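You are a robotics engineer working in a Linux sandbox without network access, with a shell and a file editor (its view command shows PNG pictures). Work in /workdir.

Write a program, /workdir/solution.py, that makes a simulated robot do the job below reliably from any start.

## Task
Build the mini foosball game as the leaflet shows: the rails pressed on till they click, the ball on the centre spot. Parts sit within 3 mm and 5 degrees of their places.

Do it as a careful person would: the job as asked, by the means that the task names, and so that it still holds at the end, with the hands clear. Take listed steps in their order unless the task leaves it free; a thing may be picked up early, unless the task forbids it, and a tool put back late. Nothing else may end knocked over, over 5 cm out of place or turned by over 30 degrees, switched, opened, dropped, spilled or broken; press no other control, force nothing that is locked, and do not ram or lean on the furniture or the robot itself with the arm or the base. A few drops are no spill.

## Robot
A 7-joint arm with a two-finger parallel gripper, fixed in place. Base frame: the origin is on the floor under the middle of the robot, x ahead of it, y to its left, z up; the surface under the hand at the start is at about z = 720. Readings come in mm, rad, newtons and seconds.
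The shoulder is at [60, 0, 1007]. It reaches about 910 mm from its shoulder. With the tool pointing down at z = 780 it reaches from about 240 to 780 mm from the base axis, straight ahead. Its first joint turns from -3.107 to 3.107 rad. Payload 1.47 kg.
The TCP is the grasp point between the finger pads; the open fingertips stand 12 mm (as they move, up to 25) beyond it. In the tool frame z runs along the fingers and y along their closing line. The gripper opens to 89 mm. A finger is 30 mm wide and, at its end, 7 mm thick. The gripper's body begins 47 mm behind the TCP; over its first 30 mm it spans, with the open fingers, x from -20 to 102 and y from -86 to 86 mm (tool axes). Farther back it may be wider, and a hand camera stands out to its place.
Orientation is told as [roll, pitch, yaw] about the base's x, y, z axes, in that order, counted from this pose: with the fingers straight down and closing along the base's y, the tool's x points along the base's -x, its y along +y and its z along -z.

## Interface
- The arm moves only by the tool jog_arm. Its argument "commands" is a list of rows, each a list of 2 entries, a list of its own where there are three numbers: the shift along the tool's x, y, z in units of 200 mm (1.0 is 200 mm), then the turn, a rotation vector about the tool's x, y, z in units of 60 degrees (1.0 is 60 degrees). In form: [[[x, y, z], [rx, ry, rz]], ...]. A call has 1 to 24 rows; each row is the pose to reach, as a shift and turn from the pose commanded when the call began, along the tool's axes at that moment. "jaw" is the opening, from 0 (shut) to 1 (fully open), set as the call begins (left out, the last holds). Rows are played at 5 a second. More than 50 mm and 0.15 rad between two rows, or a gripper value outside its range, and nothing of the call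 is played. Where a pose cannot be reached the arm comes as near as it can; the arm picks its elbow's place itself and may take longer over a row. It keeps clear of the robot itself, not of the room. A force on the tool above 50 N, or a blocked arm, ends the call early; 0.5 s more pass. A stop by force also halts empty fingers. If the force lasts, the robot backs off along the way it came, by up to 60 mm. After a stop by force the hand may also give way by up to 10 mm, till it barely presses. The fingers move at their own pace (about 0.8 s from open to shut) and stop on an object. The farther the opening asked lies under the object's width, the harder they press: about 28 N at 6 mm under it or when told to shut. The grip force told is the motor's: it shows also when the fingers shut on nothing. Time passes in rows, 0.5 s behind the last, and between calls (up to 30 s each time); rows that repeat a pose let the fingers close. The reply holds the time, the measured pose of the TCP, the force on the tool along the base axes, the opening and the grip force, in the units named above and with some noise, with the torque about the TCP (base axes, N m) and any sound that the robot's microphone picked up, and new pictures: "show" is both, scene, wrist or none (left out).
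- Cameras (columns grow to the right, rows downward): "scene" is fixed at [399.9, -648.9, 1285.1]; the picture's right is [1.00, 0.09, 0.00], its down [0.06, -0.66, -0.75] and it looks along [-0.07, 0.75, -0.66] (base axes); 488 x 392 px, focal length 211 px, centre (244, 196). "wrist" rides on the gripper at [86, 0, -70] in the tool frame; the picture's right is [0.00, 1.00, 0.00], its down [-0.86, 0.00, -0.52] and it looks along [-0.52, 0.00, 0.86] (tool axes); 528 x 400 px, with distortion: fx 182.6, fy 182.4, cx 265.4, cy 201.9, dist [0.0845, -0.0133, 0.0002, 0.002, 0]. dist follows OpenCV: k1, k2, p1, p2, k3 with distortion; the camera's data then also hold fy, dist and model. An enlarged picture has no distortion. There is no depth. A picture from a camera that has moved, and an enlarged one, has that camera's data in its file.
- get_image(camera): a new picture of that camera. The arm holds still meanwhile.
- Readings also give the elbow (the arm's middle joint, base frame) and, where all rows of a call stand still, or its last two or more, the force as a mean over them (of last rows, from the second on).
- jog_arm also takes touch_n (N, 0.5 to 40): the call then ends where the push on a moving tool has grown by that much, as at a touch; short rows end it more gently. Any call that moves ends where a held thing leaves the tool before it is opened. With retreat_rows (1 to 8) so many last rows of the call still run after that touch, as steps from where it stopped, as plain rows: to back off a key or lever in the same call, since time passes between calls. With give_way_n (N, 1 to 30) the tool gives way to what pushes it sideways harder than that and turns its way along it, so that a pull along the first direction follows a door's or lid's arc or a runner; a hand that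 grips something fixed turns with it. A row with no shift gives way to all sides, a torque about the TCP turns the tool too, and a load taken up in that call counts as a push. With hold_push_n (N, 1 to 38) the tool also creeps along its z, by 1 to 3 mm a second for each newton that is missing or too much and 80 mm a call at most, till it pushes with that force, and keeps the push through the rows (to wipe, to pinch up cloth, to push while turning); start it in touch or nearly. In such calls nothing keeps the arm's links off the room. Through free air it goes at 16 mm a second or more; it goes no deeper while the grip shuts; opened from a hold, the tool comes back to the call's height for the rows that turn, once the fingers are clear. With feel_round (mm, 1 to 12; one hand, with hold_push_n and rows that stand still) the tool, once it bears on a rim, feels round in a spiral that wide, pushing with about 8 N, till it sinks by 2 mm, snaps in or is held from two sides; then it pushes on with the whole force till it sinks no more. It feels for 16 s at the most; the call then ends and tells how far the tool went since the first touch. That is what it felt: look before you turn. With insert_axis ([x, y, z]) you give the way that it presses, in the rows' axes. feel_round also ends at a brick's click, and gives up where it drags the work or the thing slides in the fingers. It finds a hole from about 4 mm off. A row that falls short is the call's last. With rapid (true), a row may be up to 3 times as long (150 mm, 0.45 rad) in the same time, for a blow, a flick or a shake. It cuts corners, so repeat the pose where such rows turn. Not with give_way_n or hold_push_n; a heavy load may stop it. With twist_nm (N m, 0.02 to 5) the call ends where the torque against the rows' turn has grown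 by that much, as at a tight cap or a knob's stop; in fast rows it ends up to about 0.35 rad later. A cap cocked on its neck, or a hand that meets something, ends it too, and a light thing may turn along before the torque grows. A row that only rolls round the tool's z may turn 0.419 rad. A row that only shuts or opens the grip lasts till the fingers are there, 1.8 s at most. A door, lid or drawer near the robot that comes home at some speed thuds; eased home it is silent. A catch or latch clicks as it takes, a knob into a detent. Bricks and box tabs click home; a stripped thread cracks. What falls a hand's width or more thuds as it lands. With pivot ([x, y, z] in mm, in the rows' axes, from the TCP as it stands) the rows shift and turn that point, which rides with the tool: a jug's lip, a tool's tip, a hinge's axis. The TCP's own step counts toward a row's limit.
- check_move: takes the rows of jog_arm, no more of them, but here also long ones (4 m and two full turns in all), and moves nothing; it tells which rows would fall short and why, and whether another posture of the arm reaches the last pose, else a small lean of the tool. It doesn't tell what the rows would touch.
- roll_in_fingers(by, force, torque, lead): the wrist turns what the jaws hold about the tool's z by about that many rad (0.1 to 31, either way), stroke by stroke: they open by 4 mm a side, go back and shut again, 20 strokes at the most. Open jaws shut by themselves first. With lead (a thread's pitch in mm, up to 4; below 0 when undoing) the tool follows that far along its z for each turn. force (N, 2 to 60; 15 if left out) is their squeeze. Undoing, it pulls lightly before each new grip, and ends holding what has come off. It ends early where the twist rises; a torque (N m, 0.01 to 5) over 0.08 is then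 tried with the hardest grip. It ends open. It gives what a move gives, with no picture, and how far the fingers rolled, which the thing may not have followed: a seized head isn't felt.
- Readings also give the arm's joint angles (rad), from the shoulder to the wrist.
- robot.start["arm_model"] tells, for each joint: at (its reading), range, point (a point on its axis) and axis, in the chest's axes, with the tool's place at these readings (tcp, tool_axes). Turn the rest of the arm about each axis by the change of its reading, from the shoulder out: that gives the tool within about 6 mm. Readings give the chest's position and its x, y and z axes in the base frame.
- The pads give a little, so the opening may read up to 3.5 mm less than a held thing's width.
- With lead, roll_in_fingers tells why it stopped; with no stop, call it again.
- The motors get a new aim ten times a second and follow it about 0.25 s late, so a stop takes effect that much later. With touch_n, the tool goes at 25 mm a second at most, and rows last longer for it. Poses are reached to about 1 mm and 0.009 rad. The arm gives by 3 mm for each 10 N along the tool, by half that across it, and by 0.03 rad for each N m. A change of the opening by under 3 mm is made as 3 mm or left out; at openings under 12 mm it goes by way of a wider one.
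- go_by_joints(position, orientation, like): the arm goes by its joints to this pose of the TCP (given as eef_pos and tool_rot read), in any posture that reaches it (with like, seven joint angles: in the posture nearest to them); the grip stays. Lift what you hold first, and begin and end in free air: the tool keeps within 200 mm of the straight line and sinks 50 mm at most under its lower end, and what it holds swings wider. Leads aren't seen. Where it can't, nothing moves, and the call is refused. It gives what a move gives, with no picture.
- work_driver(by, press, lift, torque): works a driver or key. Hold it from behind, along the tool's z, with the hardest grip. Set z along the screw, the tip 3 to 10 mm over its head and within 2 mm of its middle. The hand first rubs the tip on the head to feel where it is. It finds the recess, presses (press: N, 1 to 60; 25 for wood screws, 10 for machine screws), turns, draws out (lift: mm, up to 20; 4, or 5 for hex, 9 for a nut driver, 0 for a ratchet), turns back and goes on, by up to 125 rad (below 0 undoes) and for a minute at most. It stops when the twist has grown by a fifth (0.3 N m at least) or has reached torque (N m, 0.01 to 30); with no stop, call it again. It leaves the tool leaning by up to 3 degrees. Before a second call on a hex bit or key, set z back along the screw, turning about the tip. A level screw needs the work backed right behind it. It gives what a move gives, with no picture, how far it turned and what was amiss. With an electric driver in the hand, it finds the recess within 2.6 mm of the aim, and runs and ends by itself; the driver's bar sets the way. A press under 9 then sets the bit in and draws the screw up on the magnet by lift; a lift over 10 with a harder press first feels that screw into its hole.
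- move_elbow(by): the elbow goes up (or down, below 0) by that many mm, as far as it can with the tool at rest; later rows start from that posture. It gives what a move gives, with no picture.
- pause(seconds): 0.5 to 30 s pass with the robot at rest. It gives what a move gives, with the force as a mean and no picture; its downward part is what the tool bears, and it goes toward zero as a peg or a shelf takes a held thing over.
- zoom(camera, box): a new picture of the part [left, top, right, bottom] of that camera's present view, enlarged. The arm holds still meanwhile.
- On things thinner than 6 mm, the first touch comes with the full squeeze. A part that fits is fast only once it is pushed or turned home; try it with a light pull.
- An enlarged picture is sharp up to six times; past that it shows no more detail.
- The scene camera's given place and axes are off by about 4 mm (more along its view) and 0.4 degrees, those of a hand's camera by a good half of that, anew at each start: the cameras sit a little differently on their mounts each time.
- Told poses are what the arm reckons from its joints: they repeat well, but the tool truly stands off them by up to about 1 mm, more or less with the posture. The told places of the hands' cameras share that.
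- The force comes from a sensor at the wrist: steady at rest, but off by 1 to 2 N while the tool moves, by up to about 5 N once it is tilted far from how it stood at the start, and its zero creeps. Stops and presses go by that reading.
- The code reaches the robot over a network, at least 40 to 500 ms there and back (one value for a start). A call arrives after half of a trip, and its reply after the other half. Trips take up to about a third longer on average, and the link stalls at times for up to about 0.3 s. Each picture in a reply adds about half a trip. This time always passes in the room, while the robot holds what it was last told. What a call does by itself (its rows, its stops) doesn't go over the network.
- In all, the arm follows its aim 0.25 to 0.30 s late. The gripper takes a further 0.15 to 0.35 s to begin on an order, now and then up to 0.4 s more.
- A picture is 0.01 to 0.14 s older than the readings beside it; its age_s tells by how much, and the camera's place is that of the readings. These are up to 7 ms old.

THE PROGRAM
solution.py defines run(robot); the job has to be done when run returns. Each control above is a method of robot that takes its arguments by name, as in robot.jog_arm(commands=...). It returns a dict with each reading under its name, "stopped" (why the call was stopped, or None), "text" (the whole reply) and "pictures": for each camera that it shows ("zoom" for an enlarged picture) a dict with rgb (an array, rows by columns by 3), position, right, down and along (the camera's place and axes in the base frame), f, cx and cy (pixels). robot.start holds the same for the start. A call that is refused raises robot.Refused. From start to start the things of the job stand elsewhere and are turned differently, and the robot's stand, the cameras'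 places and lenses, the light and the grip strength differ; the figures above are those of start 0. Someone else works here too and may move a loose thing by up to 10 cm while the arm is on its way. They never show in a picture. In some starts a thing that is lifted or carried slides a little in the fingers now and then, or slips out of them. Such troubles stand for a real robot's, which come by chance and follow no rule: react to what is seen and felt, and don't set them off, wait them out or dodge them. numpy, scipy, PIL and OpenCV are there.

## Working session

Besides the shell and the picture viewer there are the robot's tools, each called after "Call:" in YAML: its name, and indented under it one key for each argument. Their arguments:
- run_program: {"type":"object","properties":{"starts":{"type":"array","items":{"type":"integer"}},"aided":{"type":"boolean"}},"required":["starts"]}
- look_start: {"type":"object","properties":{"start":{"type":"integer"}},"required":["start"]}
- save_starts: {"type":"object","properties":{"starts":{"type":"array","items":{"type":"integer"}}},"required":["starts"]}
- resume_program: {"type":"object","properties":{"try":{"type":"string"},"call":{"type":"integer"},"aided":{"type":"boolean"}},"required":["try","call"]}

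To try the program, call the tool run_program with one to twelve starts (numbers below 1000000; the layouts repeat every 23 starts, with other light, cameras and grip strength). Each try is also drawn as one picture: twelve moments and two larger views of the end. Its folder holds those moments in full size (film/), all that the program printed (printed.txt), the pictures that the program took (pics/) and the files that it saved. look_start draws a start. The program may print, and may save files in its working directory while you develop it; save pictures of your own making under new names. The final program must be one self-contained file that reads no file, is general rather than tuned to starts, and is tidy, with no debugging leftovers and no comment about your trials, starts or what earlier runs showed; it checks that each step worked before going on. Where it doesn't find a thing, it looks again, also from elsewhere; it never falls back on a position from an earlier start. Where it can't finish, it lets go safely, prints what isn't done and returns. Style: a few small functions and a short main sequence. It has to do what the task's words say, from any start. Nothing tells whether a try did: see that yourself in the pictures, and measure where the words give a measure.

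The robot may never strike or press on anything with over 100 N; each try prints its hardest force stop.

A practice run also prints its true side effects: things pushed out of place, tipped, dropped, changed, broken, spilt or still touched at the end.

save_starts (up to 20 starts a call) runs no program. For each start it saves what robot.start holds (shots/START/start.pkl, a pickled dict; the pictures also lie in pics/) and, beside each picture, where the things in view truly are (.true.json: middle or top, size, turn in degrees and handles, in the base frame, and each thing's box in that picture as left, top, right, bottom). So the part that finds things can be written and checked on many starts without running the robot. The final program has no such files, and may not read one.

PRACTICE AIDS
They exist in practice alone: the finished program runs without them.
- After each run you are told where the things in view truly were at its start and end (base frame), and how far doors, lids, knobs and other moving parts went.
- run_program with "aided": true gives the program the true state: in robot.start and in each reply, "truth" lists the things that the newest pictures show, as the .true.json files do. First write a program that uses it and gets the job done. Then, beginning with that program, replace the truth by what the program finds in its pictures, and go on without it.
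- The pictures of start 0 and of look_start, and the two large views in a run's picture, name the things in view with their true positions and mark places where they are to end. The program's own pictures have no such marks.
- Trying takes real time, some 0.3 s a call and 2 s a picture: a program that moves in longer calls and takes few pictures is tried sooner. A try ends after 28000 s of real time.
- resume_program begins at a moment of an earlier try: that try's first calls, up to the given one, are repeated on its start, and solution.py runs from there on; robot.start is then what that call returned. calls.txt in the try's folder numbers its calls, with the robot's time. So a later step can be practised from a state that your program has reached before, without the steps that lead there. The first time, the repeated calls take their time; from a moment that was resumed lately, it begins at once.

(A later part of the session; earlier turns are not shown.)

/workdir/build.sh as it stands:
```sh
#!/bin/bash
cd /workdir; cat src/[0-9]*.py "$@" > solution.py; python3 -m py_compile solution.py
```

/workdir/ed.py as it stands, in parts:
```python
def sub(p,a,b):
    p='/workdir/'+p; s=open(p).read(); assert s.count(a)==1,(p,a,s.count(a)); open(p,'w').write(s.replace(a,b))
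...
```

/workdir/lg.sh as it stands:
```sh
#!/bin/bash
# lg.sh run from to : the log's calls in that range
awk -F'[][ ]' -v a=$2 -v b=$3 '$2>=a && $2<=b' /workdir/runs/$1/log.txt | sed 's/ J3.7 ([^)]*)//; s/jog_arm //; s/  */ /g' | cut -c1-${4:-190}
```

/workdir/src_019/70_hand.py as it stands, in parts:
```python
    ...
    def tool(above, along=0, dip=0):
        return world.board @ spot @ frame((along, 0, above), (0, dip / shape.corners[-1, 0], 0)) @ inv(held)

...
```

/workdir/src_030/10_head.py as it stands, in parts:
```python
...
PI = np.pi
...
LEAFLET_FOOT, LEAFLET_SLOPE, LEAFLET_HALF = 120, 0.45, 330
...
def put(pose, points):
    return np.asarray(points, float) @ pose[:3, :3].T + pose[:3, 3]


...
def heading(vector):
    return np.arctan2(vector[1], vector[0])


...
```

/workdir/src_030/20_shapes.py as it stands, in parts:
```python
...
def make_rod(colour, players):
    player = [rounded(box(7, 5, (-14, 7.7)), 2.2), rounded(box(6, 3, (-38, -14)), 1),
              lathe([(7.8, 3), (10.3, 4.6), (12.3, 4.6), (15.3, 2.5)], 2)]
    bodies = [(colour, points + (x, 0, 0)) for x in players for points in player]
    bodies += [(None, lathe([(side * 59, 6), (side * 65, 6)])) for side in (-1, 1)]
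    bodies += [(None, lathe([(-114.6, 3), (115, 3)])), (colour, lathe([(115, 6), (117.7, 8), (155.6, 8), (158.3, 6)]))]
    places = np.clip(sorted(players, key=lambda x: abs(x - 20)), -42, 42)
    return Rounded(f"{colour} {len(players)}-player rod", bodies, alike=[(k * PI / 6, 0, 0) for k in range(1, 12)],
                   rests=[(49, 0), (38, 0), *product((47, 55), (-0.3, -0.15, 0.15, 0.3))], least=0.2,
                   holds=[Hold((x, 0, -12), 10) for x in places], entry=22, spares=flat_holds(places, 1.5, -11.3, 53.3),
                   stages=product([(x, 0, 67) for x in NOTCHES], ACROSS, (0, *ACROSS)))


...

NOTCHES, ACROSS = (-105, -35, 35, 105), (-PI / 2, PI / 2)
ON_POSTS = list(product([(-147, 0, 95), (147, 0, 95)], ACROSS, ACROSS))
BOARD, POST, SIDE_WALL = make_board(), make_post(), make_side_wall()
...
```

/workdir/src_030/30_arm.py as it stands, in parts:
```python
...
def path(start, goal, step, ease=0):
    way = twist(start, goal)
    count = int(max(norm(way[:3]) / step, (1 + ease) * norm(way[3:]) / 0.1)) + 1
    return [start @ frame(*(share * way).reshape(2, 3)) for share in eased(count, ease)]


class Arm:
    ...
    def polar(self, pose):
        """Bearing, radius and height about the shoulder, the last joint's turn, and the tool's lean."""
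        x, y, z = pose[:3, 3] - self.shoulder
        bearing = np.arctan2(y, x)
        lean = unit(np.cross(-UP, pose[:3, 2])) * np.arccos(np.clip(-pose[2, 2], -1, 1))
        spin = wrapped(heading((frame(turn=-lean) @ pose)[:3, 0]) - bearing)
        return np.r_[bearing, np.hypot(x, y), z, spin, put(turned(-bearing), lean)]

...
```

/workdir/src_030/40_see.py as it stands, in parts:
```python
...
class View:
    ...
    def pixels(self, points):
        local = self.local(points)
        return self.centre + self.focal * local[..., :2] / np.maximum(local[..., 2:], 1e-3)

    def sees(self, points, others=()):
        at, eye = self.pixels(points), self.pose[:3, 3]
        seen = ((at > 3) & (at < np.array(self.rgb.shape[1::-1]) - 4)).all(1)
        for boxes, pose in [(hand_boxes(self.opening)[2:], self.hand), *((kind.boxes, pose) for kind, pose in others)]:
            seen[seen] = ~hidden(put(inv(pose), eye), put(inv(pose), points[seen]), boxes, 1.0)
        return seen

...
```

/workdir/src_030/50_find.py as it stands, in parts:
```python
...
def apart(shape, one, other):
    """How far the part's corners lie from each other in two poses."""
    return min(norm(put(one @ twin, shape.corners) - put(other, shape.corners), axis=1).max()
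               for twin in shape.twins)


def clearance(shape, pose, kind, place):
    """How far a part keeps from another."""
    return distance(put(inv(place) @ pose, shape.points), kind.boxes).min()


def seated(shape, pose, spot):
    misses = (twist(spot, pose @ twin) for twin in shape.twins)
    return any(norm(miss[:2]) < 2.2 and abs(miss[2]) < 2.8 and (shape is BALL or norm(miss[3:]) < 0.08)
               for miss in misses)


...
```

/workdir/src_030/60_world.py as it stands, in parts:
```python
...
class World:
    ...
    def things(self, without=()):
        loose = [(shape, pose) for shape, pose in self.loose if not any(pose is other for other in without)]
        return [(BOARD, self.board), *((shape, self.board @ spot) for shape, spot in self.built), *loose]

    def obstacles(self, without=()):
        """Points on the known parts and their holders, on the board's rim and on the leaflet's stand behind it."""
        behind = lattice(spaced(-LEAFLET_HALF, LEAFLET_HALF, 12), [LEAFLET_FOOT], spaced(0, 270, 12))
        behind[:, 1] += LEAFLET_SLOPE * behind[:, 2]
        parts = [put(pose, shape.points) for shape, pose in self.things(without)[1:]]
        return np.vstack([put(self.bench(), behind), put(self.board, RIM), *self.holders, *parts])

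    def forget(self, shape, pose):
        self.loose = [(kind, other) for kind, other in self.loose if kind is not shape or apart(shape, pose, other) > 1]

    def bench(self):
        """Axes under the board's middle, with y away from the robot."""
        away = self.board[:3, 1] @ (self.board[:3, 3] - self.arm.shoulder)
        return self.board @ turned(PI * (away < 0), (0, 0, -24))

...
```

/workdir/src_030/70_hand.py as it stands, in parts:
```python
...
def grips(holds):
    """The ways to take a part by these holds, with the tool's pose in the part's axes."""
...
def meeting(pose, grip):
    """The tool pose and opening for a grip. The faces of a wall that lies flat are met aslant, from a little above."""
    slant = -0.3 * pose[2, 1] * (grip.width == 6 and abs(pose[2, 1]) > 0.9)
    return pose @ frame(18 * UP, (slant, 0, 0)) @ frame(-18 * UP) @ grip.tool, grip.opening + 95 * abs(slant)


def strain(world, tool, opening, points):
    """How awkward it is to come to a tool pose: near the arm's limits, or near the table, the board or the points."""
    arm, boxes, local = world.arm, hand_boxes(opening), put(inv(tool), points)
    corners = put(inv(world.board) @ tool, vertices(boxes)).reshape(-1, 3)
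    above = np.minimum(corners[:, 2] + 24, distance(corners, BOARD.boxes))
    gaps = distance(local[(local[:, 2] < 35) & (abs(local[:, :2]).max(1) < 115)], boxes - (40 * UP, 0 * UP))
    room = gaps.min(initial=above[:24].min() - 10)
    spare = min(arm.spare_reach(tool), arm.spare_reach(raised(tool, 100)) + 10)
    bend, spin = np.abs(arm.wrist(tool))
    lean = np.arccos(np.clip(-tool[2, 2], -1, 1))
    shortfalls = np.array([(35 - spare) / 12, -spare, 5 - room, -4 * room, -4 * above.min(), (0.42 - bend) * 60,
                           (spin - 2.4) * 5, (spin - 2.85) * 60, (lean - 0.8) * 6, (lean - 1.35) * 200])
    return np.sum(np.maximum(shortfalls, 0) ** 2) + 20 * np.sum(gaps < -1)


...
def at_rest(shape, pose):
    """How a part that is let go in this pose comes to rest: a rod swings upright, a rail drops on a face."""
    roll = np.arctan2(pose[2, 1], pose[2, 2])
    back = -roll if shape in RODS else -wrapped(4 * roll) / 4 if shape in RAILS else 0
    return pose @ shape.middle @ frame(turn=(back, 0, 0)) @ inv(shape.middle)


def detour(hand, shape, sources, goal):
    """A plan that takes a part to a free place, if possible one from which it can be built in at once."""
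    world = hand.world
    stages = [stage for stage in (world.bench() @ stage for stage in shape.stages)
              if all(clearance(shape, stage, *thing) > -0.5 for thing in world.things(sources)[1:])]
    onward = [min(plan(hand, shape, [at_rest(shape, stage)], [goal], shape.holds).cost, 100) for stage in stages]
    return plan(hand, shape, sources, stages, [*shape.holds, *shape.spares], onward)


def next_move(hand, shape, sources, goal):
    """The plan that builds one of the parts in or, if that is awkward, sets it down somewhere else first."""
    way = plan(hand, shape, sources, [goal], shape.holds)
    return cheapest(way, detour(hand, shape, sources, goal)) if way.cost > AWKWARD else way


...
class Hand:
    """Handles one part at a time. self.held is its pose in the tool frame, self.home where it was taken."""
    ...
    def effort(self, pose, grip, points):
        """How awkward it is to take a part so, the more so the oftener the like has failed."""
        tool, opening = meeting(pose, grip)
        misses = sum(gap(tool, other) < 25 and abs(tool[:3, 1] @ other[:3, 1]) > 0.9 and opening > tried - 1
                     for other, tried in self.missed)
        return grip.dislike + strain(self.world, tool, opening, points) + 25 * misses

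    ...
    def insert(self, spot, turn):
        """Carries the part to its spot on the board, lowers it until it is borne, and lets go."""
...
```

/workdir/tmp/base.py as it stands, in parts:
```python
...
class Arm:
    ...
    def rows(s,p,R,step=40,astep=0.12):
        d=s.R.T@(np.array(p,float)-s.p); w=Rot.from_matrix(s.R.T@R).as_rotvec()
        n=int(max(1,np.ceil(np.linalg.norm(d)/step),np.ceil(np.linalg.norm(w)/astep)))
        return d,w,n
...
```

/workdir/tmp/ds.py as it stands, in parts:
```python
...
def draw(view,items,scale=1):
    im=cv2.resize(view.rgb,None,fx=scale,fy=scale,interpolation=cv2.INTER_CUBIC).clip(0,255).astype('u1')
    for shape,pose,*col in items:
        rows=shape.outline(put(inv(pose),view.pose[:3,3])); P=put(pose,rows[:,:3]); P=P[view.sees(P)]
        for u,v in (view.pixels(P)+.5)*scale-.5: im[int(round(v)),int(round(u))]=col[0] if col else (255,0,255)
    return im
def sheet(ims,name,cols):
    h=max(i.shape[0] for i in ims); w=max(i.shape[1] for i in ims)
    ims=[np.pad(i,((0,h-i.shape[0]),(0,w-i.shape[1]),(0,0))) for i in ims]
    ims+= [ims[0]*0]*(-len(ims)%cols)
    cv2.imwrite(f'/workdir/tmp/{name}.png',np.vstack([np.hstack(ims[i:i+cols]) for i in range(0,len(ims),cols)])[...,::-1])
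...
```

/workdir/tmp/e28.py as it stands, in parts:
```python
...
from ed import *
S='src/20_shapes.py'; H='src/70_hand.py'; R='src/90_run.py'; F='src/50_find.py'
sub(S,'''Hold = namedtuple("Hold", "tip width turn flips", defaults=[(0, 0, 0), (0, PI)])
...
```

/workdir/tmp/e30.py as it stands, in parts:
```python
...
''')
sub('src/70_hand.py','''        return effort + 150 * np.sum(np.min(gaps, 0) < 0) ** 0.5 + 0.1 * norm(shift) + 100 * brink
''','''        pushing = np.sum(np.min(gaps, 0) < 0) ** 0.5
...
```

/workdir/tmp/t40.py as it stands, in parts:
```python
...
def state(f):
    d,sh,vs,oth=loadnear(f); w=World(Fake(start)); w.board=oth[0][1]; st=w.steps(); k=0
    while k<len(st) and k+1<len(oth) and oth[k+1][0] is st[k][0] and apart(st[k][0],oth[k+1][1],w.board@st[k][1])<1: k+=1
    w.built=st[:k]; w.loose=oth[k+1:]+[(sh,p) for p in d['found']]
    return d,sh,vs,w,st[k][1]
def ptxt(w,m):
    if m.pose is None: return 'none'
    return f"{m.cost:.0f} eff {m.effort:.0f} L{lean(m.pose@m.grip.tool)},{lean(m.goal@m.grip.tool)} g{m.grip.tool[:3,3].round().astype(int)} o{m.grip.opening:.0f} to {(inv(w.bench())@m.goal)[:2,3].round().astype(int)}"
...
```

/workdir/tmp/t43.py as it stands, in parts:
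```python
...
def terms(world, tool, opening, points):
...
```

View /workdir/runs/030_start211/film.png

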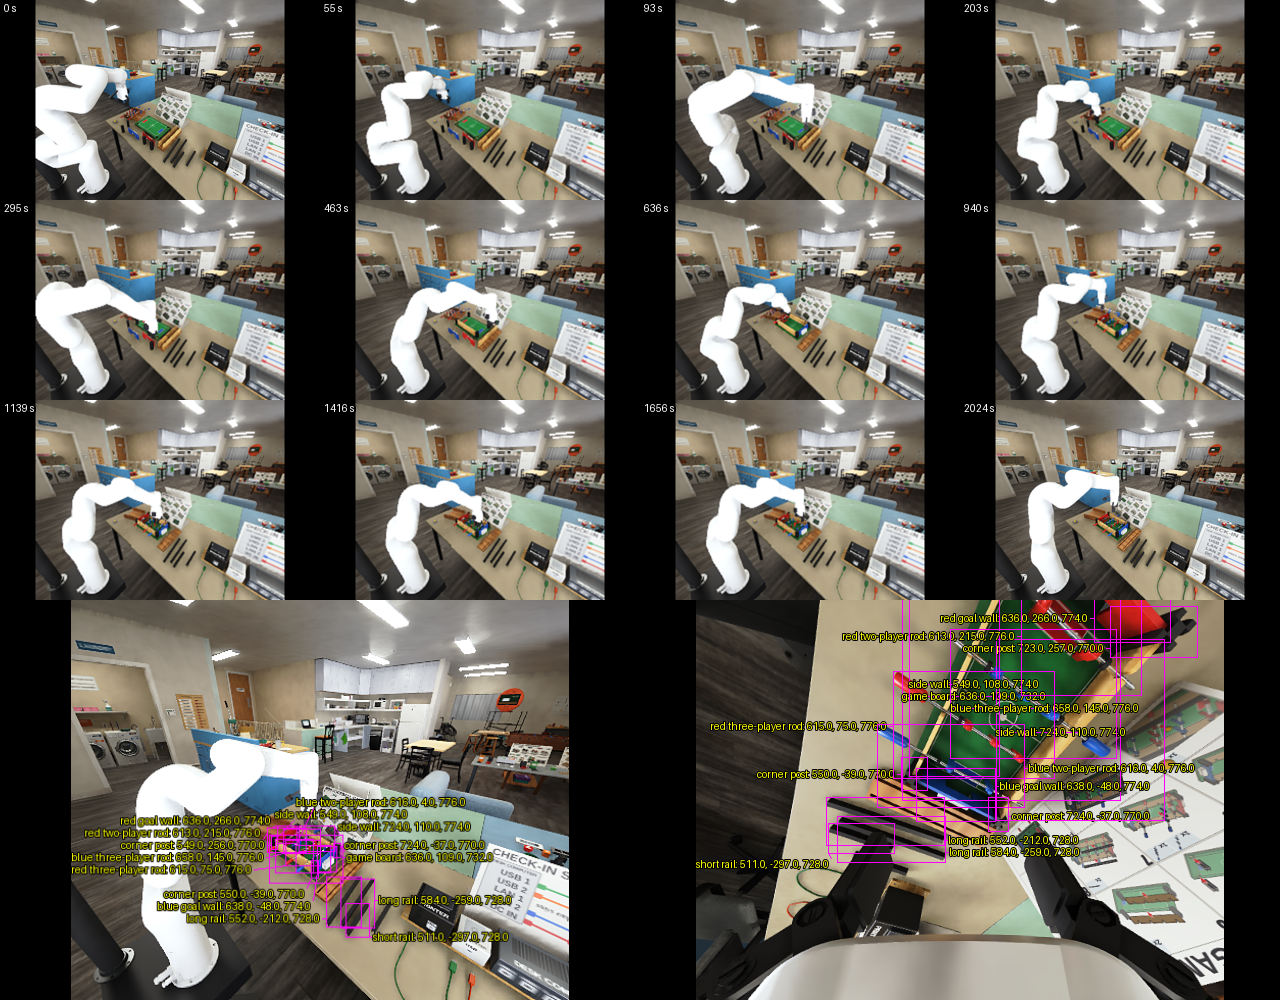

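```bash
cd /workdir && ./lg.sh 030_start211 382 457 230 | grep -v ' fit \| measure\|FIND\|FALLEN' | grep -v '\] \. .*w 88' | awk '!s[$0]++' | cut -c1-230 | head -70; grep -h "out of reach" runs/030_start211/log.txt | cut -c100-700 | head -3
```

```text
[382 782] IDENTIFY blue 2-player rod 1 (739.2 379.6 776.0)(-0.31 0.02 0.95)
[382 782] PLAN blue 2-player rod 405 (739.2 379.6 776.0) up (-0.31 0.02 0.95) grip (-45.2 0.0 16.7) 22 lean 3 21 spin -0.29 0.0 to (105 0 67) (0 0 1)
[382 782] PLAN blue 2-player rod 318 (636.6 4.8 786.5) up (0.00 0.00 1.00) grip (42.7 0.0 15.2) 22 lean 10 10 spin -3.14 0.0 to (105 0 67) (0 0 1)
[382 782] PLAN blue 2-player rod 0 (636.6 4.8 786.5) up (0.00 0.00 1.00) grip (40.0 0.0 12.9) 22 lean 0 0 spin 0.0 0.0 to (105 0 67) (0 0 1)
[382 782] PLAN blue 2-player rod 255 (739.2 379.6 776.0) up (-0.31 0.02 0.95) grip (-45.2 0.0 16.7) 22 lean 3 21 spin 2.85 0.0 to (105 0 67) (0 0 1)
[382 782] PLAN blue 2-player rod none
[382 782] CLEARING blue 2-player rod (0 0 0)
[385 807] . 17 {'jaw': np.float64(0.25)} (685.1 359.4 881.3) (1.1 -1.9 13.5) F (0.0 -0.5 -0.6) T (0.06 0.00 -0.01) w 21.4 
[386 809] . 2 {'touch_n': 5} (688.9 362.1 871.5) (1.2 -2.2 13.5) F (0.3 -0.5 -1.0) T (0.07 0.03 0.01) w 21.4 out of reach, approached as far as the arm can: row 1 (row 1: the arm is stretched; short by 7.0 mm and 0.0 rad)
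[386 809] TROUBLE in grasp the arm did not get there
[387 810] . 3 {'jaw': 0.25} (689.1 361.9 872.0) (1.2 -2.2 13.5) F (-0.2 -0.5 -0.7) T (0.08 -0.03 0.00) w 21.4 
[388 812] . 6 (686.0 360.9 894.4) (1.2 -2.4 13.5) F (-0.3 -0.4 -0.9) T (0.05 -0.05 0.00) w 21.4 out of reach, approached as far as the arm can: row 5 (row 5: the arm is stretched; short by 7.0 mm and 0.0 rad)
[389 818] . 24 (539.8 163.5 896.0) (1.1 0.9 -92.6) F (-0.1 -0.2 -0.9) T (0.03 -0.01 0.00) w 21.4 
[390 822] . 19 (617.1 106.0 896.8) (0.1 -0.1 -169.3) F (-0.1 -0.4 -1.0) T (0.05 -0.01 0.00) w 21.4 
[392 827] . 18 (612.7 442.0 955.7) (0.1 17.1 -141.5) F (0.1 -0.4 -0.5) T (0.06 -0.01 0.01) w 21.4 
[394 831] . 12 (673.1 244.6 963.4) (-0.2 0.2 -158.0) F (0.1 -0.4 -0.8) T (0.05 0.01 0.00) w 21.4 
[396 837] . 23 (630.8 350.8 960.6) (8.2 2.1 -74.5) F (0.0 -0.1 -0.9) T (0.01 -0.02 0.01) w 21.4 
[398 842] . 20 (658.0 242.7 963.6) (-0.1 0.0 -9.3) F (0.1 -0.1 -0.8) T (0.00 0.01 0.00) w 21.4 
[400 846] . 12 (600.8 436.7 951.7) (9.3 -14.5 6.4) F (0.1 -0.5 -0.7) T (0.08 -0.01 0.02) w 21.4 
[411 908] IDENTIFY blue 2-player rod 3 (737.2 378.5 771.9)(-0.24 0.05 0.97)
[411 908] PLAN blue 2-player rod 279 (737.2 378.5 771.9) up (-0.24 0.05 0.97) grip (-45.2 0.0 16.7) 16 lean 7 21 spin -0.3 -0.0 to (105 -0 67) (0 0 1)
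[411 908] PLAN blue 2-player rod 321 (636.6 3.2 786.8) up (0.00 0.00 1.00) grip (40.0 0.0 12.9) 22 lean 0 0 spin 3.14 -0.0 to (105 -0 67) (0 0 1)
[411 908] PLAN blue 2-player rod 0 (636.6 3.2 786.8) up (0.00 0.00 1.00) grip (40.0 0.0 12.9) 22 lean 0 0 spin -0.0 -0.0 to (105 -0 67) (0 0 1)
[411 908] PLAN blue 2-player rod 131 (737.2 378.5 771.9) up (-0.24 0.05 0.97) grip (-45.2 0.0 16.7) 16 lean 7 21 spin 2.85 -0.0 to (105 -0 67) (0 0 1)
[412 927] . 15 {'jaw': np.float64(0.18)} (693.5 365.4 880.8) (3.0 -6.9 12.6) F (-0.1 0.0 -0.6) T (0.00 -0.02 0.00) w 16.0 
[413 929] . 2 {'touch_n': 5} (694.2 363.8 844.1) (2.9 -6.9 13.1) F (-0.2 -0.2 -0.8) T (0.04 -0.04 0.00) w 16.0 
[414 932] . 11 {'touch_n': 5} (698.1 368.7 798.3) (2.5 -7.1 12.7) F (-0.2 -0.3 -0.9) T (0.05 -0.06 0.01) w 16.0 
[415 934] . 3 {'jaw': 0.01} (698.2 368.6 798.5) (2.5 -7.1 12.6) F (-0.3 -0.2 -0.8) T (0.05 -0.09 0.00) w 11.7 
[415 934] GRASP blue 2-player rod done
[416 940] . 24 (602.1 212.0 954.0) (-0.8 0.6 -42.4) F (0.2 -0.3 -1.8) T (0.08 0.07 0.01) w 11.7 
[417 946] . 24 (630.6 39.3 900.6) (-6.0 -16.2 -155.6) F (0.0 -0.5 -1.1) T (0.09 -0.04 -0.02) w 11.7 
[418 948] . 9 (673.2 3.1 885.9) (-0.1 -20.5 -179.5) F (-0.5 -0.2 -1.2) T (0.05 -0.11 -0.01) w 11.7 
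[419 952] . 7 {'touch_n': 5} (681.5 3.5 822.6) (-0.1 -20.5 -179.5) F (-0.2 0.0 -1.1) T (0.02 -0.05 0.00) w 11.7 
[420 955] . 14 {'touch_n': 3} (681.9 3.3 795.9) (-0.1 -20.6 -179.9) F (-0.1 -0.3 -0.5) T (0.05 0.06 -0.02) w 11.7 
[421 957] . 3 {'jaw': 0.25} (681.9 3.3 795.9) (-0.1 -20.6 -179.9) F (0.0 -0.3 -0.7) T (0.05 0.03 -0.01) w 22.2 
[422 959] . 6 (689.1 3.2 817.1) (-0.1 -20.6 -179.9) F (-0.4 -0.3 -1.0) T (0.06 0.00 -0.02) w 22.2 out of reach, approached as far as the arm can: row 5 (row 5: the arm is stretched; short by 7.0 mm and 0.0 rad)
[422 959] TROUBLE in set_down the arm did not get there
[423 960] . 3 {'jaw': 0.25} (689.1 3.1 817.4) (0.0 -20.6 -179.9) F (-0.2 -0.2 -0.8) T (0.04 0.00 -0.01) w 22.2 
[424 961] . 6 (689.4 3.0 823.2) (-0.1 -20.5 -179.9) F (-0.6 -0.7 -0.6) T (0.09 -0.06 -0.03) w 22.2 out of reach, approached as far as the arm can: row 2 (row 2: the arm is stretched; short by 7.0 mm and 0.0 rad)
[425 965] . 14 (616.7 105.5 897.2) (0.2 -0.1 -169.4) F (-0.2 -0.1 -0.6) T (0.02 -0.03 0.00) w 22.2 
[427 968] . 8 (672.4 124.3 963.4) (0.0 0.3 -168.4) F (-0.1 -0.2 -1.1) T (0.03 -0.02 -0.01) w 22.2 
[429 972] . 13 (675.2 -118.8 963.8) (0.0 0.0 169.1) F (-0.3 -0.2 -1.0) T (0.03 -0.04 0.00) w 22.2 
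[431 978] . 22 (668.9 10.7 964.0) (-0.4 0.2 -105.1) F (-0.2 0.0 -1.2) T (0.00 -0.02 0.00) w 22.2 
[433 982] . 18 (660.9 -111.7 964.6) (0.1 -0.5 -42.1) F (-0.1 -0.4 -0.6) T (0.06 -0.02 0.00) w 22.2 
[435 986] . 13 (659.0 125.4 963.9) (-0.2 0.3 -19.6) F (-0.2 -0.1 -1.0) T (0.03 -0.04 -0.01) w 22.2 
[446 1049] IDENTIFY blue 2-player rod 3 (634.6 3.3 787.6)(-0.00 -0.01 1.00)
[446 1049] PLAN blue 2-player rod 294 (634.6 3.3 787.6) up (-0.00 -0.01 1.00) grip (37.3 0.0 15.2) 22 lean 10 10 spin -3.14 0.0 to (105 0 67) (0 0 1)
[446 1049] PLAN blue 2-player rod 320 (636.6 3.9 786.7) up (0.00 0.00 1.00) grip (40.0 0.0 12.9) 22 lean 0 0 spin -3.14 0.0 to (105 0 67) (0 0 1)
[446 1049] PLAN blue 2-player rod 0 (636.6 3.9 786.7) up (0.00 0.00 1.00) grip (40.0 0.0 12.9) 22 lean 0 0 spin 0.0 0.0 to (105 0 67) (0 0 1)
[446 1049] PLAN blue 2-player rod 100 (634.6 3.3 787.6) up (-0.00 -0.01 1.00) grip (40.0 0.0 12.9) 22 lean 1 0 spin -0.0 0.0 to (105 0 67) (0 0 1)
[447 1070] . 24 {'jaw': np.float64(0.25)} (588.4 5.2 884.3) (-0.4 0.1 -166.7) F (-0.4 -0.2 -0.8) T (0.04 -0.06 0.00) w 21.8 
[448 1072] . 5 {'jaw': np.float64(0.25)} (595.1 2.7 882.0) (-0.9 0.2 -179.8) F (-0.5 0.0 -1.0) T (0.01 -0.08 0.00) w 21.8 
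[449 1074] . 2 {'touch_n': 5} (593.6 1.8 845.4) (-1.0 0.2 -179.7) F (-0.5 -0.1 -0.9) T (0.03 -0.10 -0.01) w 21.8 
[450 1077] . 10 {'touch_n': 5} (595.0 2.6 800.0) (-0.6 -0.2 -179.7) F (-0.5 -0.2 -0.7) T (0.05 -0.08 0.00) w 21.8 
[451 1079] . 3 {'jaw': 0.01} (594.9 2.7 799.9) (-0.6 -0.2 -179.7) F (-0.7 0.3 -0.8) T (0.03 -0.11 -0.02) w 10.1 
[451 1079] GRASP blue 2-player rod done
[452 1082] . 9 (596.2 3.8 881.6) (-0.2 0.1 -179.7) F (-0.4 0.0 -1.6) T (0.01 -0.08 0.00) w 10.1 
[453 1085] . 7 {'touch_n': 5} (596.8 3.2 820.0) (0.5 0.0 -179.7) F (-0.3 -0.1 -1.6) T (0.01 -0.06 -0.01) w 10.1 
[454 1088] . 15 {'touch_n': 3} (596.8 3.9 800.3) (-0.2 -0.1 -179.7) F (-0.6 -0.2 -0.5) T (0.04 -0.04 0.01) w 10.1 stopped in row 13: TOUCH
[455 1090] . 3 {'jaw': 0.25} (596.8 3.9 800.3) (-0.2 -0.1 -179.7) F (-0.6 -0.1 -1.0) T (0.03 -0.10 0.00) w 21.8 
[456 1092] . 6 (596.8 3.9 835.0) (-0.2 -0.1 -179.7) F (-0.5 -0.3 -1.1) T (0.06 -0.07 0.00) w 21.8 
[457 1093] . 2 (596.8 4.5 881.8) (-0.2 -0.1 -179.7) F (-0.4 -0.2 -1.1) T (0.04 -0.06 0.00) w 21.8 
[457 1093] SET_DOWN blue 2-player rod done
7 0.03 0.01) w 21.4 J3/7 (0.17 -2.83) out of reach, approached as far as the arm can: row 1 (row 1: the arm is stretched; short by 7.0 mm and 0.0 rad)
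 w 21.4 J3/7 (0.09 -2.84) out of reach, approached as far as the arm can: row 5 (row 5: the arm is stretched; short by 7.0 mm and 0.0 rad)
2) w 22.2 J3/7 (-0.19 -0.03) out of reach, approached as far as the arm can: row 5 (row 5: the arm is stretched; short by 7.0 mm and 0.0 rad)
```

```bash
cd /workdir && cat tmp/t43.py tmp/t44.py; ls runs/030_start211/near*; ls shots | head -50 | tr '\n' ' '
```

```text
from t40 import *
def terms(world, tool, opening, points):
    arm, boxes, local = world.arm, hand_boxes(opening), put(inv(tool), points)
    corners = put(inv(world.board) @ tool, vertices(boxes)).reshape(-1, 3)
    above = np.minimum(corners[:, 2] + 24, distance(corners, BOARD.boxes))
    near = local[(local[:, 2] < 35) & (abs(local[:, :2]).max(1) < 115)]
    D=distance(near, boxes); room = D.min(initial=above[:24].min() - 10)
    spare = min(arm.spare_reach(tool), arm.spare_reach(raised(tool, 100)) + 10)
    bend, spin = np.abs(arm.wrist(tool))
    return f"room {room:.1f} at {near[D.argmin()].round() if len(D) else ''} n {(D<0).sum()} above {above.min():.1f} spare {spare:.0f} bend {bend:.2f} spin {spin:.2f} lean {lean(tool)}"
if __name__=='__main__':
  d,sh,vs,w,spot=state(sys.argv[1]); h=Hand(w); p=d['found'][0]
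  if len(sys.argv)>2: p=[q for q in w.known(sh) if upright(q)][0]
  print(p[:3,3],p[2,:3]); before=w.obstacles(); after=w.obstacles([p]); rows=[]
  for g in grips(sh.holds):
    for t in sh.twins:
      for u in sh.twins:
        a=h.effort(p@t,g,before); b=strain(w,w.board@spot@u@g.tool,g.width+12,after); rows.append((a+b,a,b,g,p@t,w.board@spot@u))
  for c,a,b,g,q,goal in sorted(rows,key=lambda r:r[0])[:6]:
    print(round(a),round(b),g.tool[:3,3].round(),g.opening,'\n   ',terms(w,*meeting(q,g),before),'\n   ',terms(w,goal@g.tool,g.width+12,after))
# normal plans for every layout from the true places
from t40 import *
import json,glob
NAMES={'corner post':POST,'side wall':SIDE_WALL,'small ball':BALL,'long rail':LONG_RAIL,'short rail':SHORT_RAIL}
for s in range(23):
    T=json.load(open(glob.glob(f'../shots/{s}/pics/*scene.true.json')[0])); T=T if isinstance(T,list) else T['things']
    st=pickle.load(open(f'../shots/{s}/start.pkl','rb')); w=World(Fake(st)); h=Hand(w)
    b=[t for t in T if t['name']=='game board'][0]; w.board=turned(np.radians(b['yaw']),(*b['centre'][:2],744))
    R=w.arm.polar(w.board)[1]
    if R>618: w.board=frame((*(unit(w.board[:2,3]-w.arm.shoulder[:2])*(608-R)),0))@w.board
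    steps=w.steps(); out=[]
    balls=[t for t in T if t['name']=='small ball']
    if balls:
        p=frame(balls[0]['centre']); w.built=steps[:16]; w.loose=[(BALL,p)]; t0=time.time()
        m=next_move(h,BALL,[p],w.board@steps[16][1]); out.append(f"ball r{w.arm.polar(p)[1]:.0f} z{p[2,3]:.0f} "+ptxt(w,m)+f' t{time.time()-t0:.1f}')
    walls=[turned(np.radians(t['yaw']),(*t['centre'][:2],724)) for t in T if t['name']=='side wall']
    w.built=steps[:4]; w.loose=[(SIDE_WALL,p) for p in walls]; w.holders=[put(p,STAND) for p in walls]
    for k in (4,5):
        if not w.loose: break
        w.built=steps[:k]; m=next_move(h,SIDE_WALL,w.known(SIDE_WALL),w.board@steps[k][1]); w.forget(SIDE_WALL,m.pose); out.append(f"{m.cost:.0f} g{m.grip.tool[[0,2],3].round()}")
    print(s,' | '.join(out))
runs/030_start211/near0411.pkl
runs/030_start211/near0446.pkl
0 1 10 11 12 13 14 15 16 17 18 19 2 20 21 22 3 4 5 6 7 8 9 
```

```bash
cd /workdir/tmp && cat > t46.py <<'EOF'
from t43 import *
d,sh,vs,w,spot=state('../runs/030_start211/near0411.pkl'); h=Hand(w); p=d['found'][0]
print((inv(w.bench())@p)[:3,3].round(), w.arm.polar(p)[:2], w.arm.polar(w.board)[:2])
before=w.obstacles(); after=w.obstacles([p]); rows=[]
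for g in grips(sh.holds):
    a=h.effort(p,g,before); b=strain(w,w.board@spot@g.tool,g.width+12,after); rows.append((a+b,a,b,g,p,w.board@spot))
for key in (lambda r:r[0], lambda r:r[1]):
  for c,a,b,g,q,goal in sorted(rows,key=key)[:5]:
    print(round(a),round(b),g.tool[:3,3].round(),g.opening,'\n   ',terms(w,*meeting(q,g),before),'\n   ',terms(w,goal@g.tool,g.width+12,after))
  print()
ims=[draw(v,[(sh,p)],1) for v in vs[:5]]
L=put(w.bench(),[(x,LEAFLET_FOOT+LEAFLET_SLOPE*z,z) for x in np.arange(-330,331,5) for z in (0,135,270)]+[(x,LEAFLET_FOOT+LEAFLET_SLOPE*z,z) for x in (-330,330) for z in range(0,270,5)])
for im,v in zip(ims,vs):
    for u,t in v.pixels(L[v.sees(L)]).astype(int): im[t:t+2,u:u+2]=(0,255,255)
sheet(ims[:4],'o',2)
EOF
python3 t46.py; grep -h "PLAN blue 2\|GRASP blue 2" ../runs/023_start27/log.txt | head
```

```text
[-270.  103.   52.] [5.09806747e-01 7.75949664e+02] [1.85886538e-01 5.86248154e+02]
4 269 [-45.   0.  17.] 22 
    room 7.7 at [-19.   4.   7.] n 0 above 51.6 spare 16 bend 0.87 spin 0.29 lean 7 
    room 10.0 at [-25.  31. -18.] n 0 above 30.9 spare 259 bend 0.15 spin 0.00 lean 21
10 269 [-45.   0.  17.] 16 
    room 4.8 at [3. 3. 4.] n 0 above 51.7 spare 16 bend 0.87 spin 0.29 lean 7 
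    room 10.0 at [-25.  31. -18.] n 0 above 30.9 spare 259 bend 0.15 spin 0.00 lean 21
10 586 [-45.   0.  17.] 22 
    room 7.7 at [19. -4.  7.] n 0 above 51.6 spare 16 bend 0.87 spin 2.85 lean 7 
    room 10.0 at [ 25. -31. -18.] n 0 above 30.9 spare 259 bend 0.15 spin 3.14 lean 21
16 586 [-45.   0.  17.] 16 
    room 4.8 at [-3. -3.  4.] n 0 above 51.7 spare 16 bend 0.87 spin 2.85 lean 7 
    room 10.0 at [ 25. -31. -18.] n 0 above 30.9 spare 259 bend 0.15 spin 3.14 lean 21
4 634 [-48.   0.  17.] 22 
    room 7.3 at [-18.  -4.   4.] n 0 above 50.9 spare 60 bend 0.62 spin 0.36 lean 17 
    room 4.5 at [-20.  31. -21.] n 0 above 30.9 spare 217 bend 0.00 spin 0.00 lean 31

4 634 [-48.   0.  17.] 22 
    room 7.3 at [-18.  -4.   4.] n 0 above 50.9 spare 60 bend 0.62 spin 0.36 lean 17 
    room 4.5 at [-20.  31. -21.] n 0 above 30.9 spare 217 bend 0.00 spin 0.00 lean 31
4 269 [-45.   0.  17.] 22 
    room 7.7 at [-19.   4.   7.] n 0 above 51.6 spare 16 bend 0.87 spin 0.29 lean 7 
    room 10.0 at [-25.  31. -18.] n 0 above 30.9 spare 259 bend 0.15 spin 0.00 lean 21
7 952 [-48.   0.  17.] 22 
    room 7.3 at [18.  4.  4.] n 0 above 50.9 spare 60 bend 0.62 spin 2.78 lean 17 
    room 4.5 at [ 20. -31. -21.] n 0 above 30.9 spare 217 bend 0.00 spin 3.14 lean 31
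10 586 [-45.   0.  17.] 22 
    room 7.7 at [19. -4.  7.] n 0 above 51.6 spare 16 bend 0.87 spin 2.85 lean 7 
    room 10.0 at [ 25. -31. -18.] n 0 above 30.9 spare 259 bend 0.15 spin 3.14 lean 21
10 634 [-48.   0.  17.] 16 
    room 4.7 at [-18.  -4.   4.] n 0 above 51.1 spare 60 bend 0.62 spin 0.36 lean 17 
    room 4.5 at [-20.  31. -21.] n 0 above 30.9 spare 217 bend 0.00 spin 0.00 lean 31

[379 640] PLAN blue 2-player rod (738.7 381.4 776.7) grip (-47.6 0.0 17.3) lean 13 31 spin -0.29 0.0
[386 654] GRASP blue 2-player rod done
```

View /workdir/tmp/o.png

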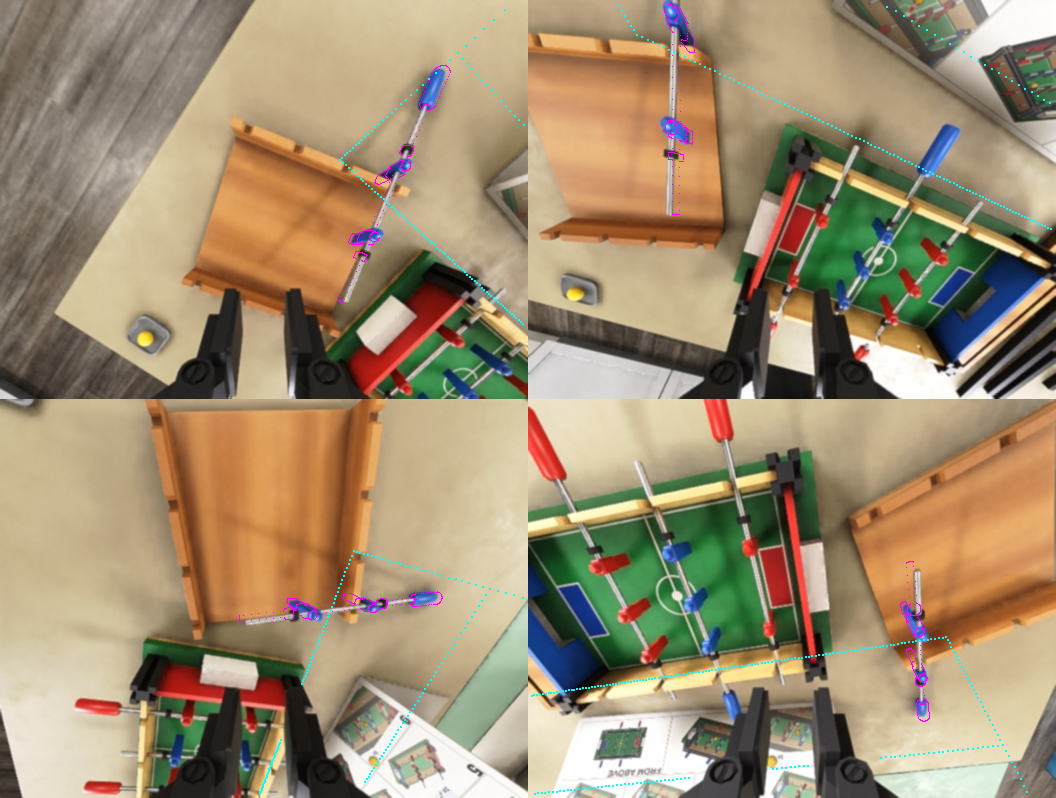

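```bash
cd /workdir && grep -H "out of reach\|blocked" runs/02[3-9]_*/log.txt runs/030_*/log.txt | grep -v 'stretched' | sed -E 's/runs\///; s/\/log.txt//; s/F \([^)]*\) T \([^)]*\)//; s/out of reach, approached as far as the arm can//; s/  */ /g' | cut -c1-260 | awk -F: '{c[$1]++; if (c[$1]<=2) print}' | head -30; echo; ./lg.sh 023_start27 386 400 200 | cut -c1-150; grep '^\[38[7-9]\|^\[39[0-9]' runs/023_start27/log.txt | grep -o 'J3/7 ([^)]*)' | tr '\n' ' '
```

```text
024_start105:[123 335] . jog_arm 24 (335.6 440.7 900.8) (23.9 -10.0 -72.8) w 24.1 J3/7 (1.42 -3.06) : row 18 (row 18: joint 6, 7 at its end (1 is at the shoulder); short by 7.0 mm and 0.122 rad)
024_start105:[124 337] . jog_arm 5 (333.8 440.1 910.5) (24.2 -9.4 -72.8) w 24.1 J3/7 (1.43 -3.06) : row 3 (row 3: joint 6, 7 at its end (1 is at the shoulder); short by 6.0 mm and 0.0 rad)
024_start106:[95 266] . jog_arm 24 {'jaw': 1} (-43.2 218.9 908.0) (0.1 0.1 -99.3) w 88.7 J3/7 (0.04 0.58) : row 20 (row 20: the arm would meet the robot's body; short by 13.0 mm and 0.087 rad)
024_start106:[97 267] . jog_arm 18 {'jaw': 1} (-42.9 218.8 908.2) (0.2 0.0 -99.1) w 88.7 J3/7 (0.03 0.58) : row 1 (row 1: the arm would meet the robot's body; short by 7.0 mm and 0.052 rad)
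024_start108:[126 290] . jog_arm 24 (477.2 206.0 903.8) (20.5 -23.0 -110.0) w 24.0 J3/7 (1.09 -3.06) : row 21 (row 21: joint 6, 7 at its end (1 is at the shoulder); short by 4.0 mm and 0.052 rad)
024_start108:[127 292] . jog_arm 5 (475.5 205.4 912.8) (20.6 -22.5 -110.0) w 24.0 J3/7 (1.11 -3.06) : row 3 (row 3: joint 6, 7 at its end (1 is at the shoulder); short by 7.0 mm and 0.0 rad)
028_start136:[838 1977] . jog_arm 14 {'jaw': 1} (-34.2 593.3 891.7) (-1.1 -0.1 -165.7) w 88.9 J3/7 (-0.35 1.35) stops so far: 1 | stopped in row 5: the arm was blocked (arm near the robot's body); the commanded pose is now the measured one

[386 654] . 3 {'jaw': 0.01} (700.1 371.1 806.6) (-0.1 12.8 -166.3) F (0.3 0.6 0.1) T (-0.07 -0.01 0.00) w 9.9 
[386 654] GRASP blue 2-player rod done
[387 655] . 5 (700.0 371.1 831.3) (-0.1 12.6 -166.3) F (0.0 0.2 -0.8) T (-0.03 0.07 0.00) w 9.9 
[388 657] . 5 (698.9 370.5 947.0) (-0.2 12.8 -166.3) F (0.0 0.2 -1.2) T (-0.03 0.05 -0.01) w 9.9 
[389 662] . 22 (589.5 3.4 885.6) (0.1 31.4 -179.7) F (-0.3 0.5 -0.6) T (-0.07 0.04 -0.02) w 9.9 
[392 662] fit blue 2-player rod 3 (0.46 0.09 -0.38)(0.01 0.19 -0.02) 0.64
[392 662] fit blue 2-player rod 3 (2.53 0.10 -3.79)(0.01 0.19 -0.02) 0.64
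[393 666] . 7 {'touch_n': 5} (588.8 3.9 833.2) (0.1 30.6 -179.2) F (0.2 0.3 -0.9) T (-0.04 0.06 0.00) w 9.9 
[394 666] fit board 1 (0.14 -0.28 0.12)(0.00 0.00 -0.01) 0.87
[397 666] fit blue 2-player rod 3 (-0.09 0.04 0.08)(0.01 0.09 -0.02) 0.59
[397 666] fit blue 2-player rod 3 (1.93 0.04 -3.35)(0.01 0.09 -0.02) 0.59
[398 668] . 5 {'touch_n': 4} (589.3 3.8 828.4) (-0.3 30.6 -179.9) F (0.0 0.3 -0.9) T (-0.05 0.04 -0.02) w 9.9 
[399 670] . 5 {'touch_n': 4} (589.4 3.8 828.4) (-0.1 30.6 -179.6) F (-0.1 0.6 -0.6) T (-0.09 0.08 -0.03) w 9.9 
[400 672] . 5 {'touch_n': 4} (589.1 3.4 817.7) (0.1 30.7 -179.2) F (-0.3 1.2 -0.2) T (-0.06 0.09 -0.05) w 9.9 
J3/7 (-0.23 0.24) J3/7 (-0.22 0.25) J3/7 (-0.40 -0.17) J3/7 (-0.05 -0.42) J3/7 (-0.02 -0.43) J3/7 (-0.02 -0.43) 
```

```bash
cd /workdir && cat > tmp/e31.py <<'EOF'
import sys; sys.path.insert(0,'/workdir')
from ed import *
sub('src/70_hand.py','''    shortfalls = np.array([(35 - spare) / 12, -spare, 5 - room, -4 * room, -4 * above.min(), (0.42 - bend) * 60,
                           (spin - 2.4) * 5, (spin - 2.85) * 60, (lean - 0.8) * 6, (lean - 1.35) * 200])
''','''    shortfalls = np.array([(35 - spare) / 12, -spare, 5 - room, -4 * room, -4 * above.min(),
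                           (0.42 - bend) * min(15 + 30 * spin, 60), (spin - 2.4) * 5, (spin - 2.85) * 60,
                           (lean - 0.8) * 6, (lean - 1.35) * 200])
''')
sub('src/70_hand.py','''              if all(clearance(shape, stage, *thing) > -0.5 for thing in world.things(sources)[1:])]
''','''              if all(clearance(shape, stage, *thing) > -0.5 for thing in world.things(sources)[1:])
              and all(apart(shape, stage, source) > 10 for source in sources)]
''')
sub('src/20_shapes.py','''                   stages=product([(x, 0, 67) for x in NOTCHES], ACROSS, (0, *ACROSS)))
''','''                   stages=[*product([(x, 0, 67) for x in NOTCHES], ACROSS, (0, *ACROSS)),
                           *product([(x, 0, 87) for x in (-70, 0, 70)], np.r_[ACROSS + ASKEW, ACROSS - ASKEW], [0])])
''')
sub('src/20_shapes.py','''NOTCHES, ACROSS = (-105, -35, 35, 105), (-PI / 2, PI / 2)
''','''NOTCHES, ACROSS, ASKEW = (-105, -35, 35, 105), np.array([-PI / 2, PI / 2]), np.arctan2(70, 174)
''')
EOF
python3 tmp/e31.py && ./build.sh && cd tmp && cat > t47.py <<'EOF'
from t40 import *
for f in sys.argv[1:]:
    d,sh,vs,w,spot=state(f); h=Hand(w); p=d['found'][0]
    for k in range(4):
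        t0=time.time(); goal=w.board@spot; m=next_move(h,sh,[p],goal)
        print(f[-22:],k,ptxt(w,m),'yaw',m.goal is not None and round(np.degrees(heading((inv(w.bench())@m.goal)[:3,0]))),'t',round(time.time()-t0,1))
        if m.pose is None or seated(sh,m.goal,goal): break
        w.forget(sh,p); p=at_rest(sh,m.goal); w.loose.append((sh,p))
EOF
python3 t47.py ../runs/030_start211/near*.pkl ../runs/030_start2{02,09,10}/near*.pkl
```

```text
_start211/near0411.pkl 0 21 eff 4 L7,21 g[-45   0  17] o22 to [105   0] yaw 90 t 0.2
_start211/near0446.pkl 0 8 eff 0 L10,10 g[37  0 15] o22 to [70  0] yaw 68 t 5.3
_start211/near0446.pkl 1 0 eff 0 L0,0 g[40  0 13] o22 to [105   0] yaw 90 t 0.0
_start202/near0115.pkl 0 none yaw False t 2.3
_start202/near0509.pkl 0 0 eff 0 L1,0 g[48  0 27] o26 to [  0 -87] yaw 180 t 0.0
_start202/near0643.pkl 0 0 eff 0 L1,0 g[-12   0  27] o26 to [-105    0] yaw 90 t 0.0
_start209/near0116.pkl 0 373 eff 366 L20,69 g[19  0 61] o30 to [0 0] yaw 180 t 2.6
_start209/near0116.pkl 1 0 eff 0 L0,0 g[ 0  0 77] o36 to [-147   87] yaw 0 t 0.0
_start209/near0167.pkl 0 101 eff 1 L0,0 g[15  0 56] o36 to [42  0] yaw -45 t 3.5
_start209/near0167.pkl 1 6 eff 4 L31,59 g[19  0 64] o36 to [0 0] yaw 0 t 1.9
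_start209/near0167.pkl 2 0 eff 0 L0,0 g[ 0  0 77] o36 to [-147   87] yaw 0 t 0.0
_start210/near0083.pkl 0 115 eff 115 L31,0 g[ 0  0 77] o36 to [-147  -87] yaw 0 t 0.3
_start210/near0123.pkl 0 11 eff 4 L21,69 g[19  0 61] o36 to [0 0] yaw 180 t 2.5
_start210/near0123.pkl 1 0 eff 0 L0,0 g[ 0  0 77] o36 to [-147  -87] yaw 0 t 0.0
_start210/near0202.pkl 0 129 eff 29 L0,0 g[15  0 56] o30 to [-42   0] yaw 135 t 2.9
_start210/near0202.pkl 1 6 eff 6 L41,49 g[19  0 66] o36 to [0 0] yaw 180 t 2.0
_start210/near0202.pkl 2 0 eff 0 L0,0 g[ 0  0 77] o36 to [-147   87] yaw 0 t 0.0
_start210/near0524.pkl 0 0 eff 0 L0,0 g[ 0  0 13] o22 to [-35   0] yaw 90 t 0.0
```

```bash
cd /workdir && ./build.sh dbg/log.py && cp -r src src_031
```

```text
(no output)
```

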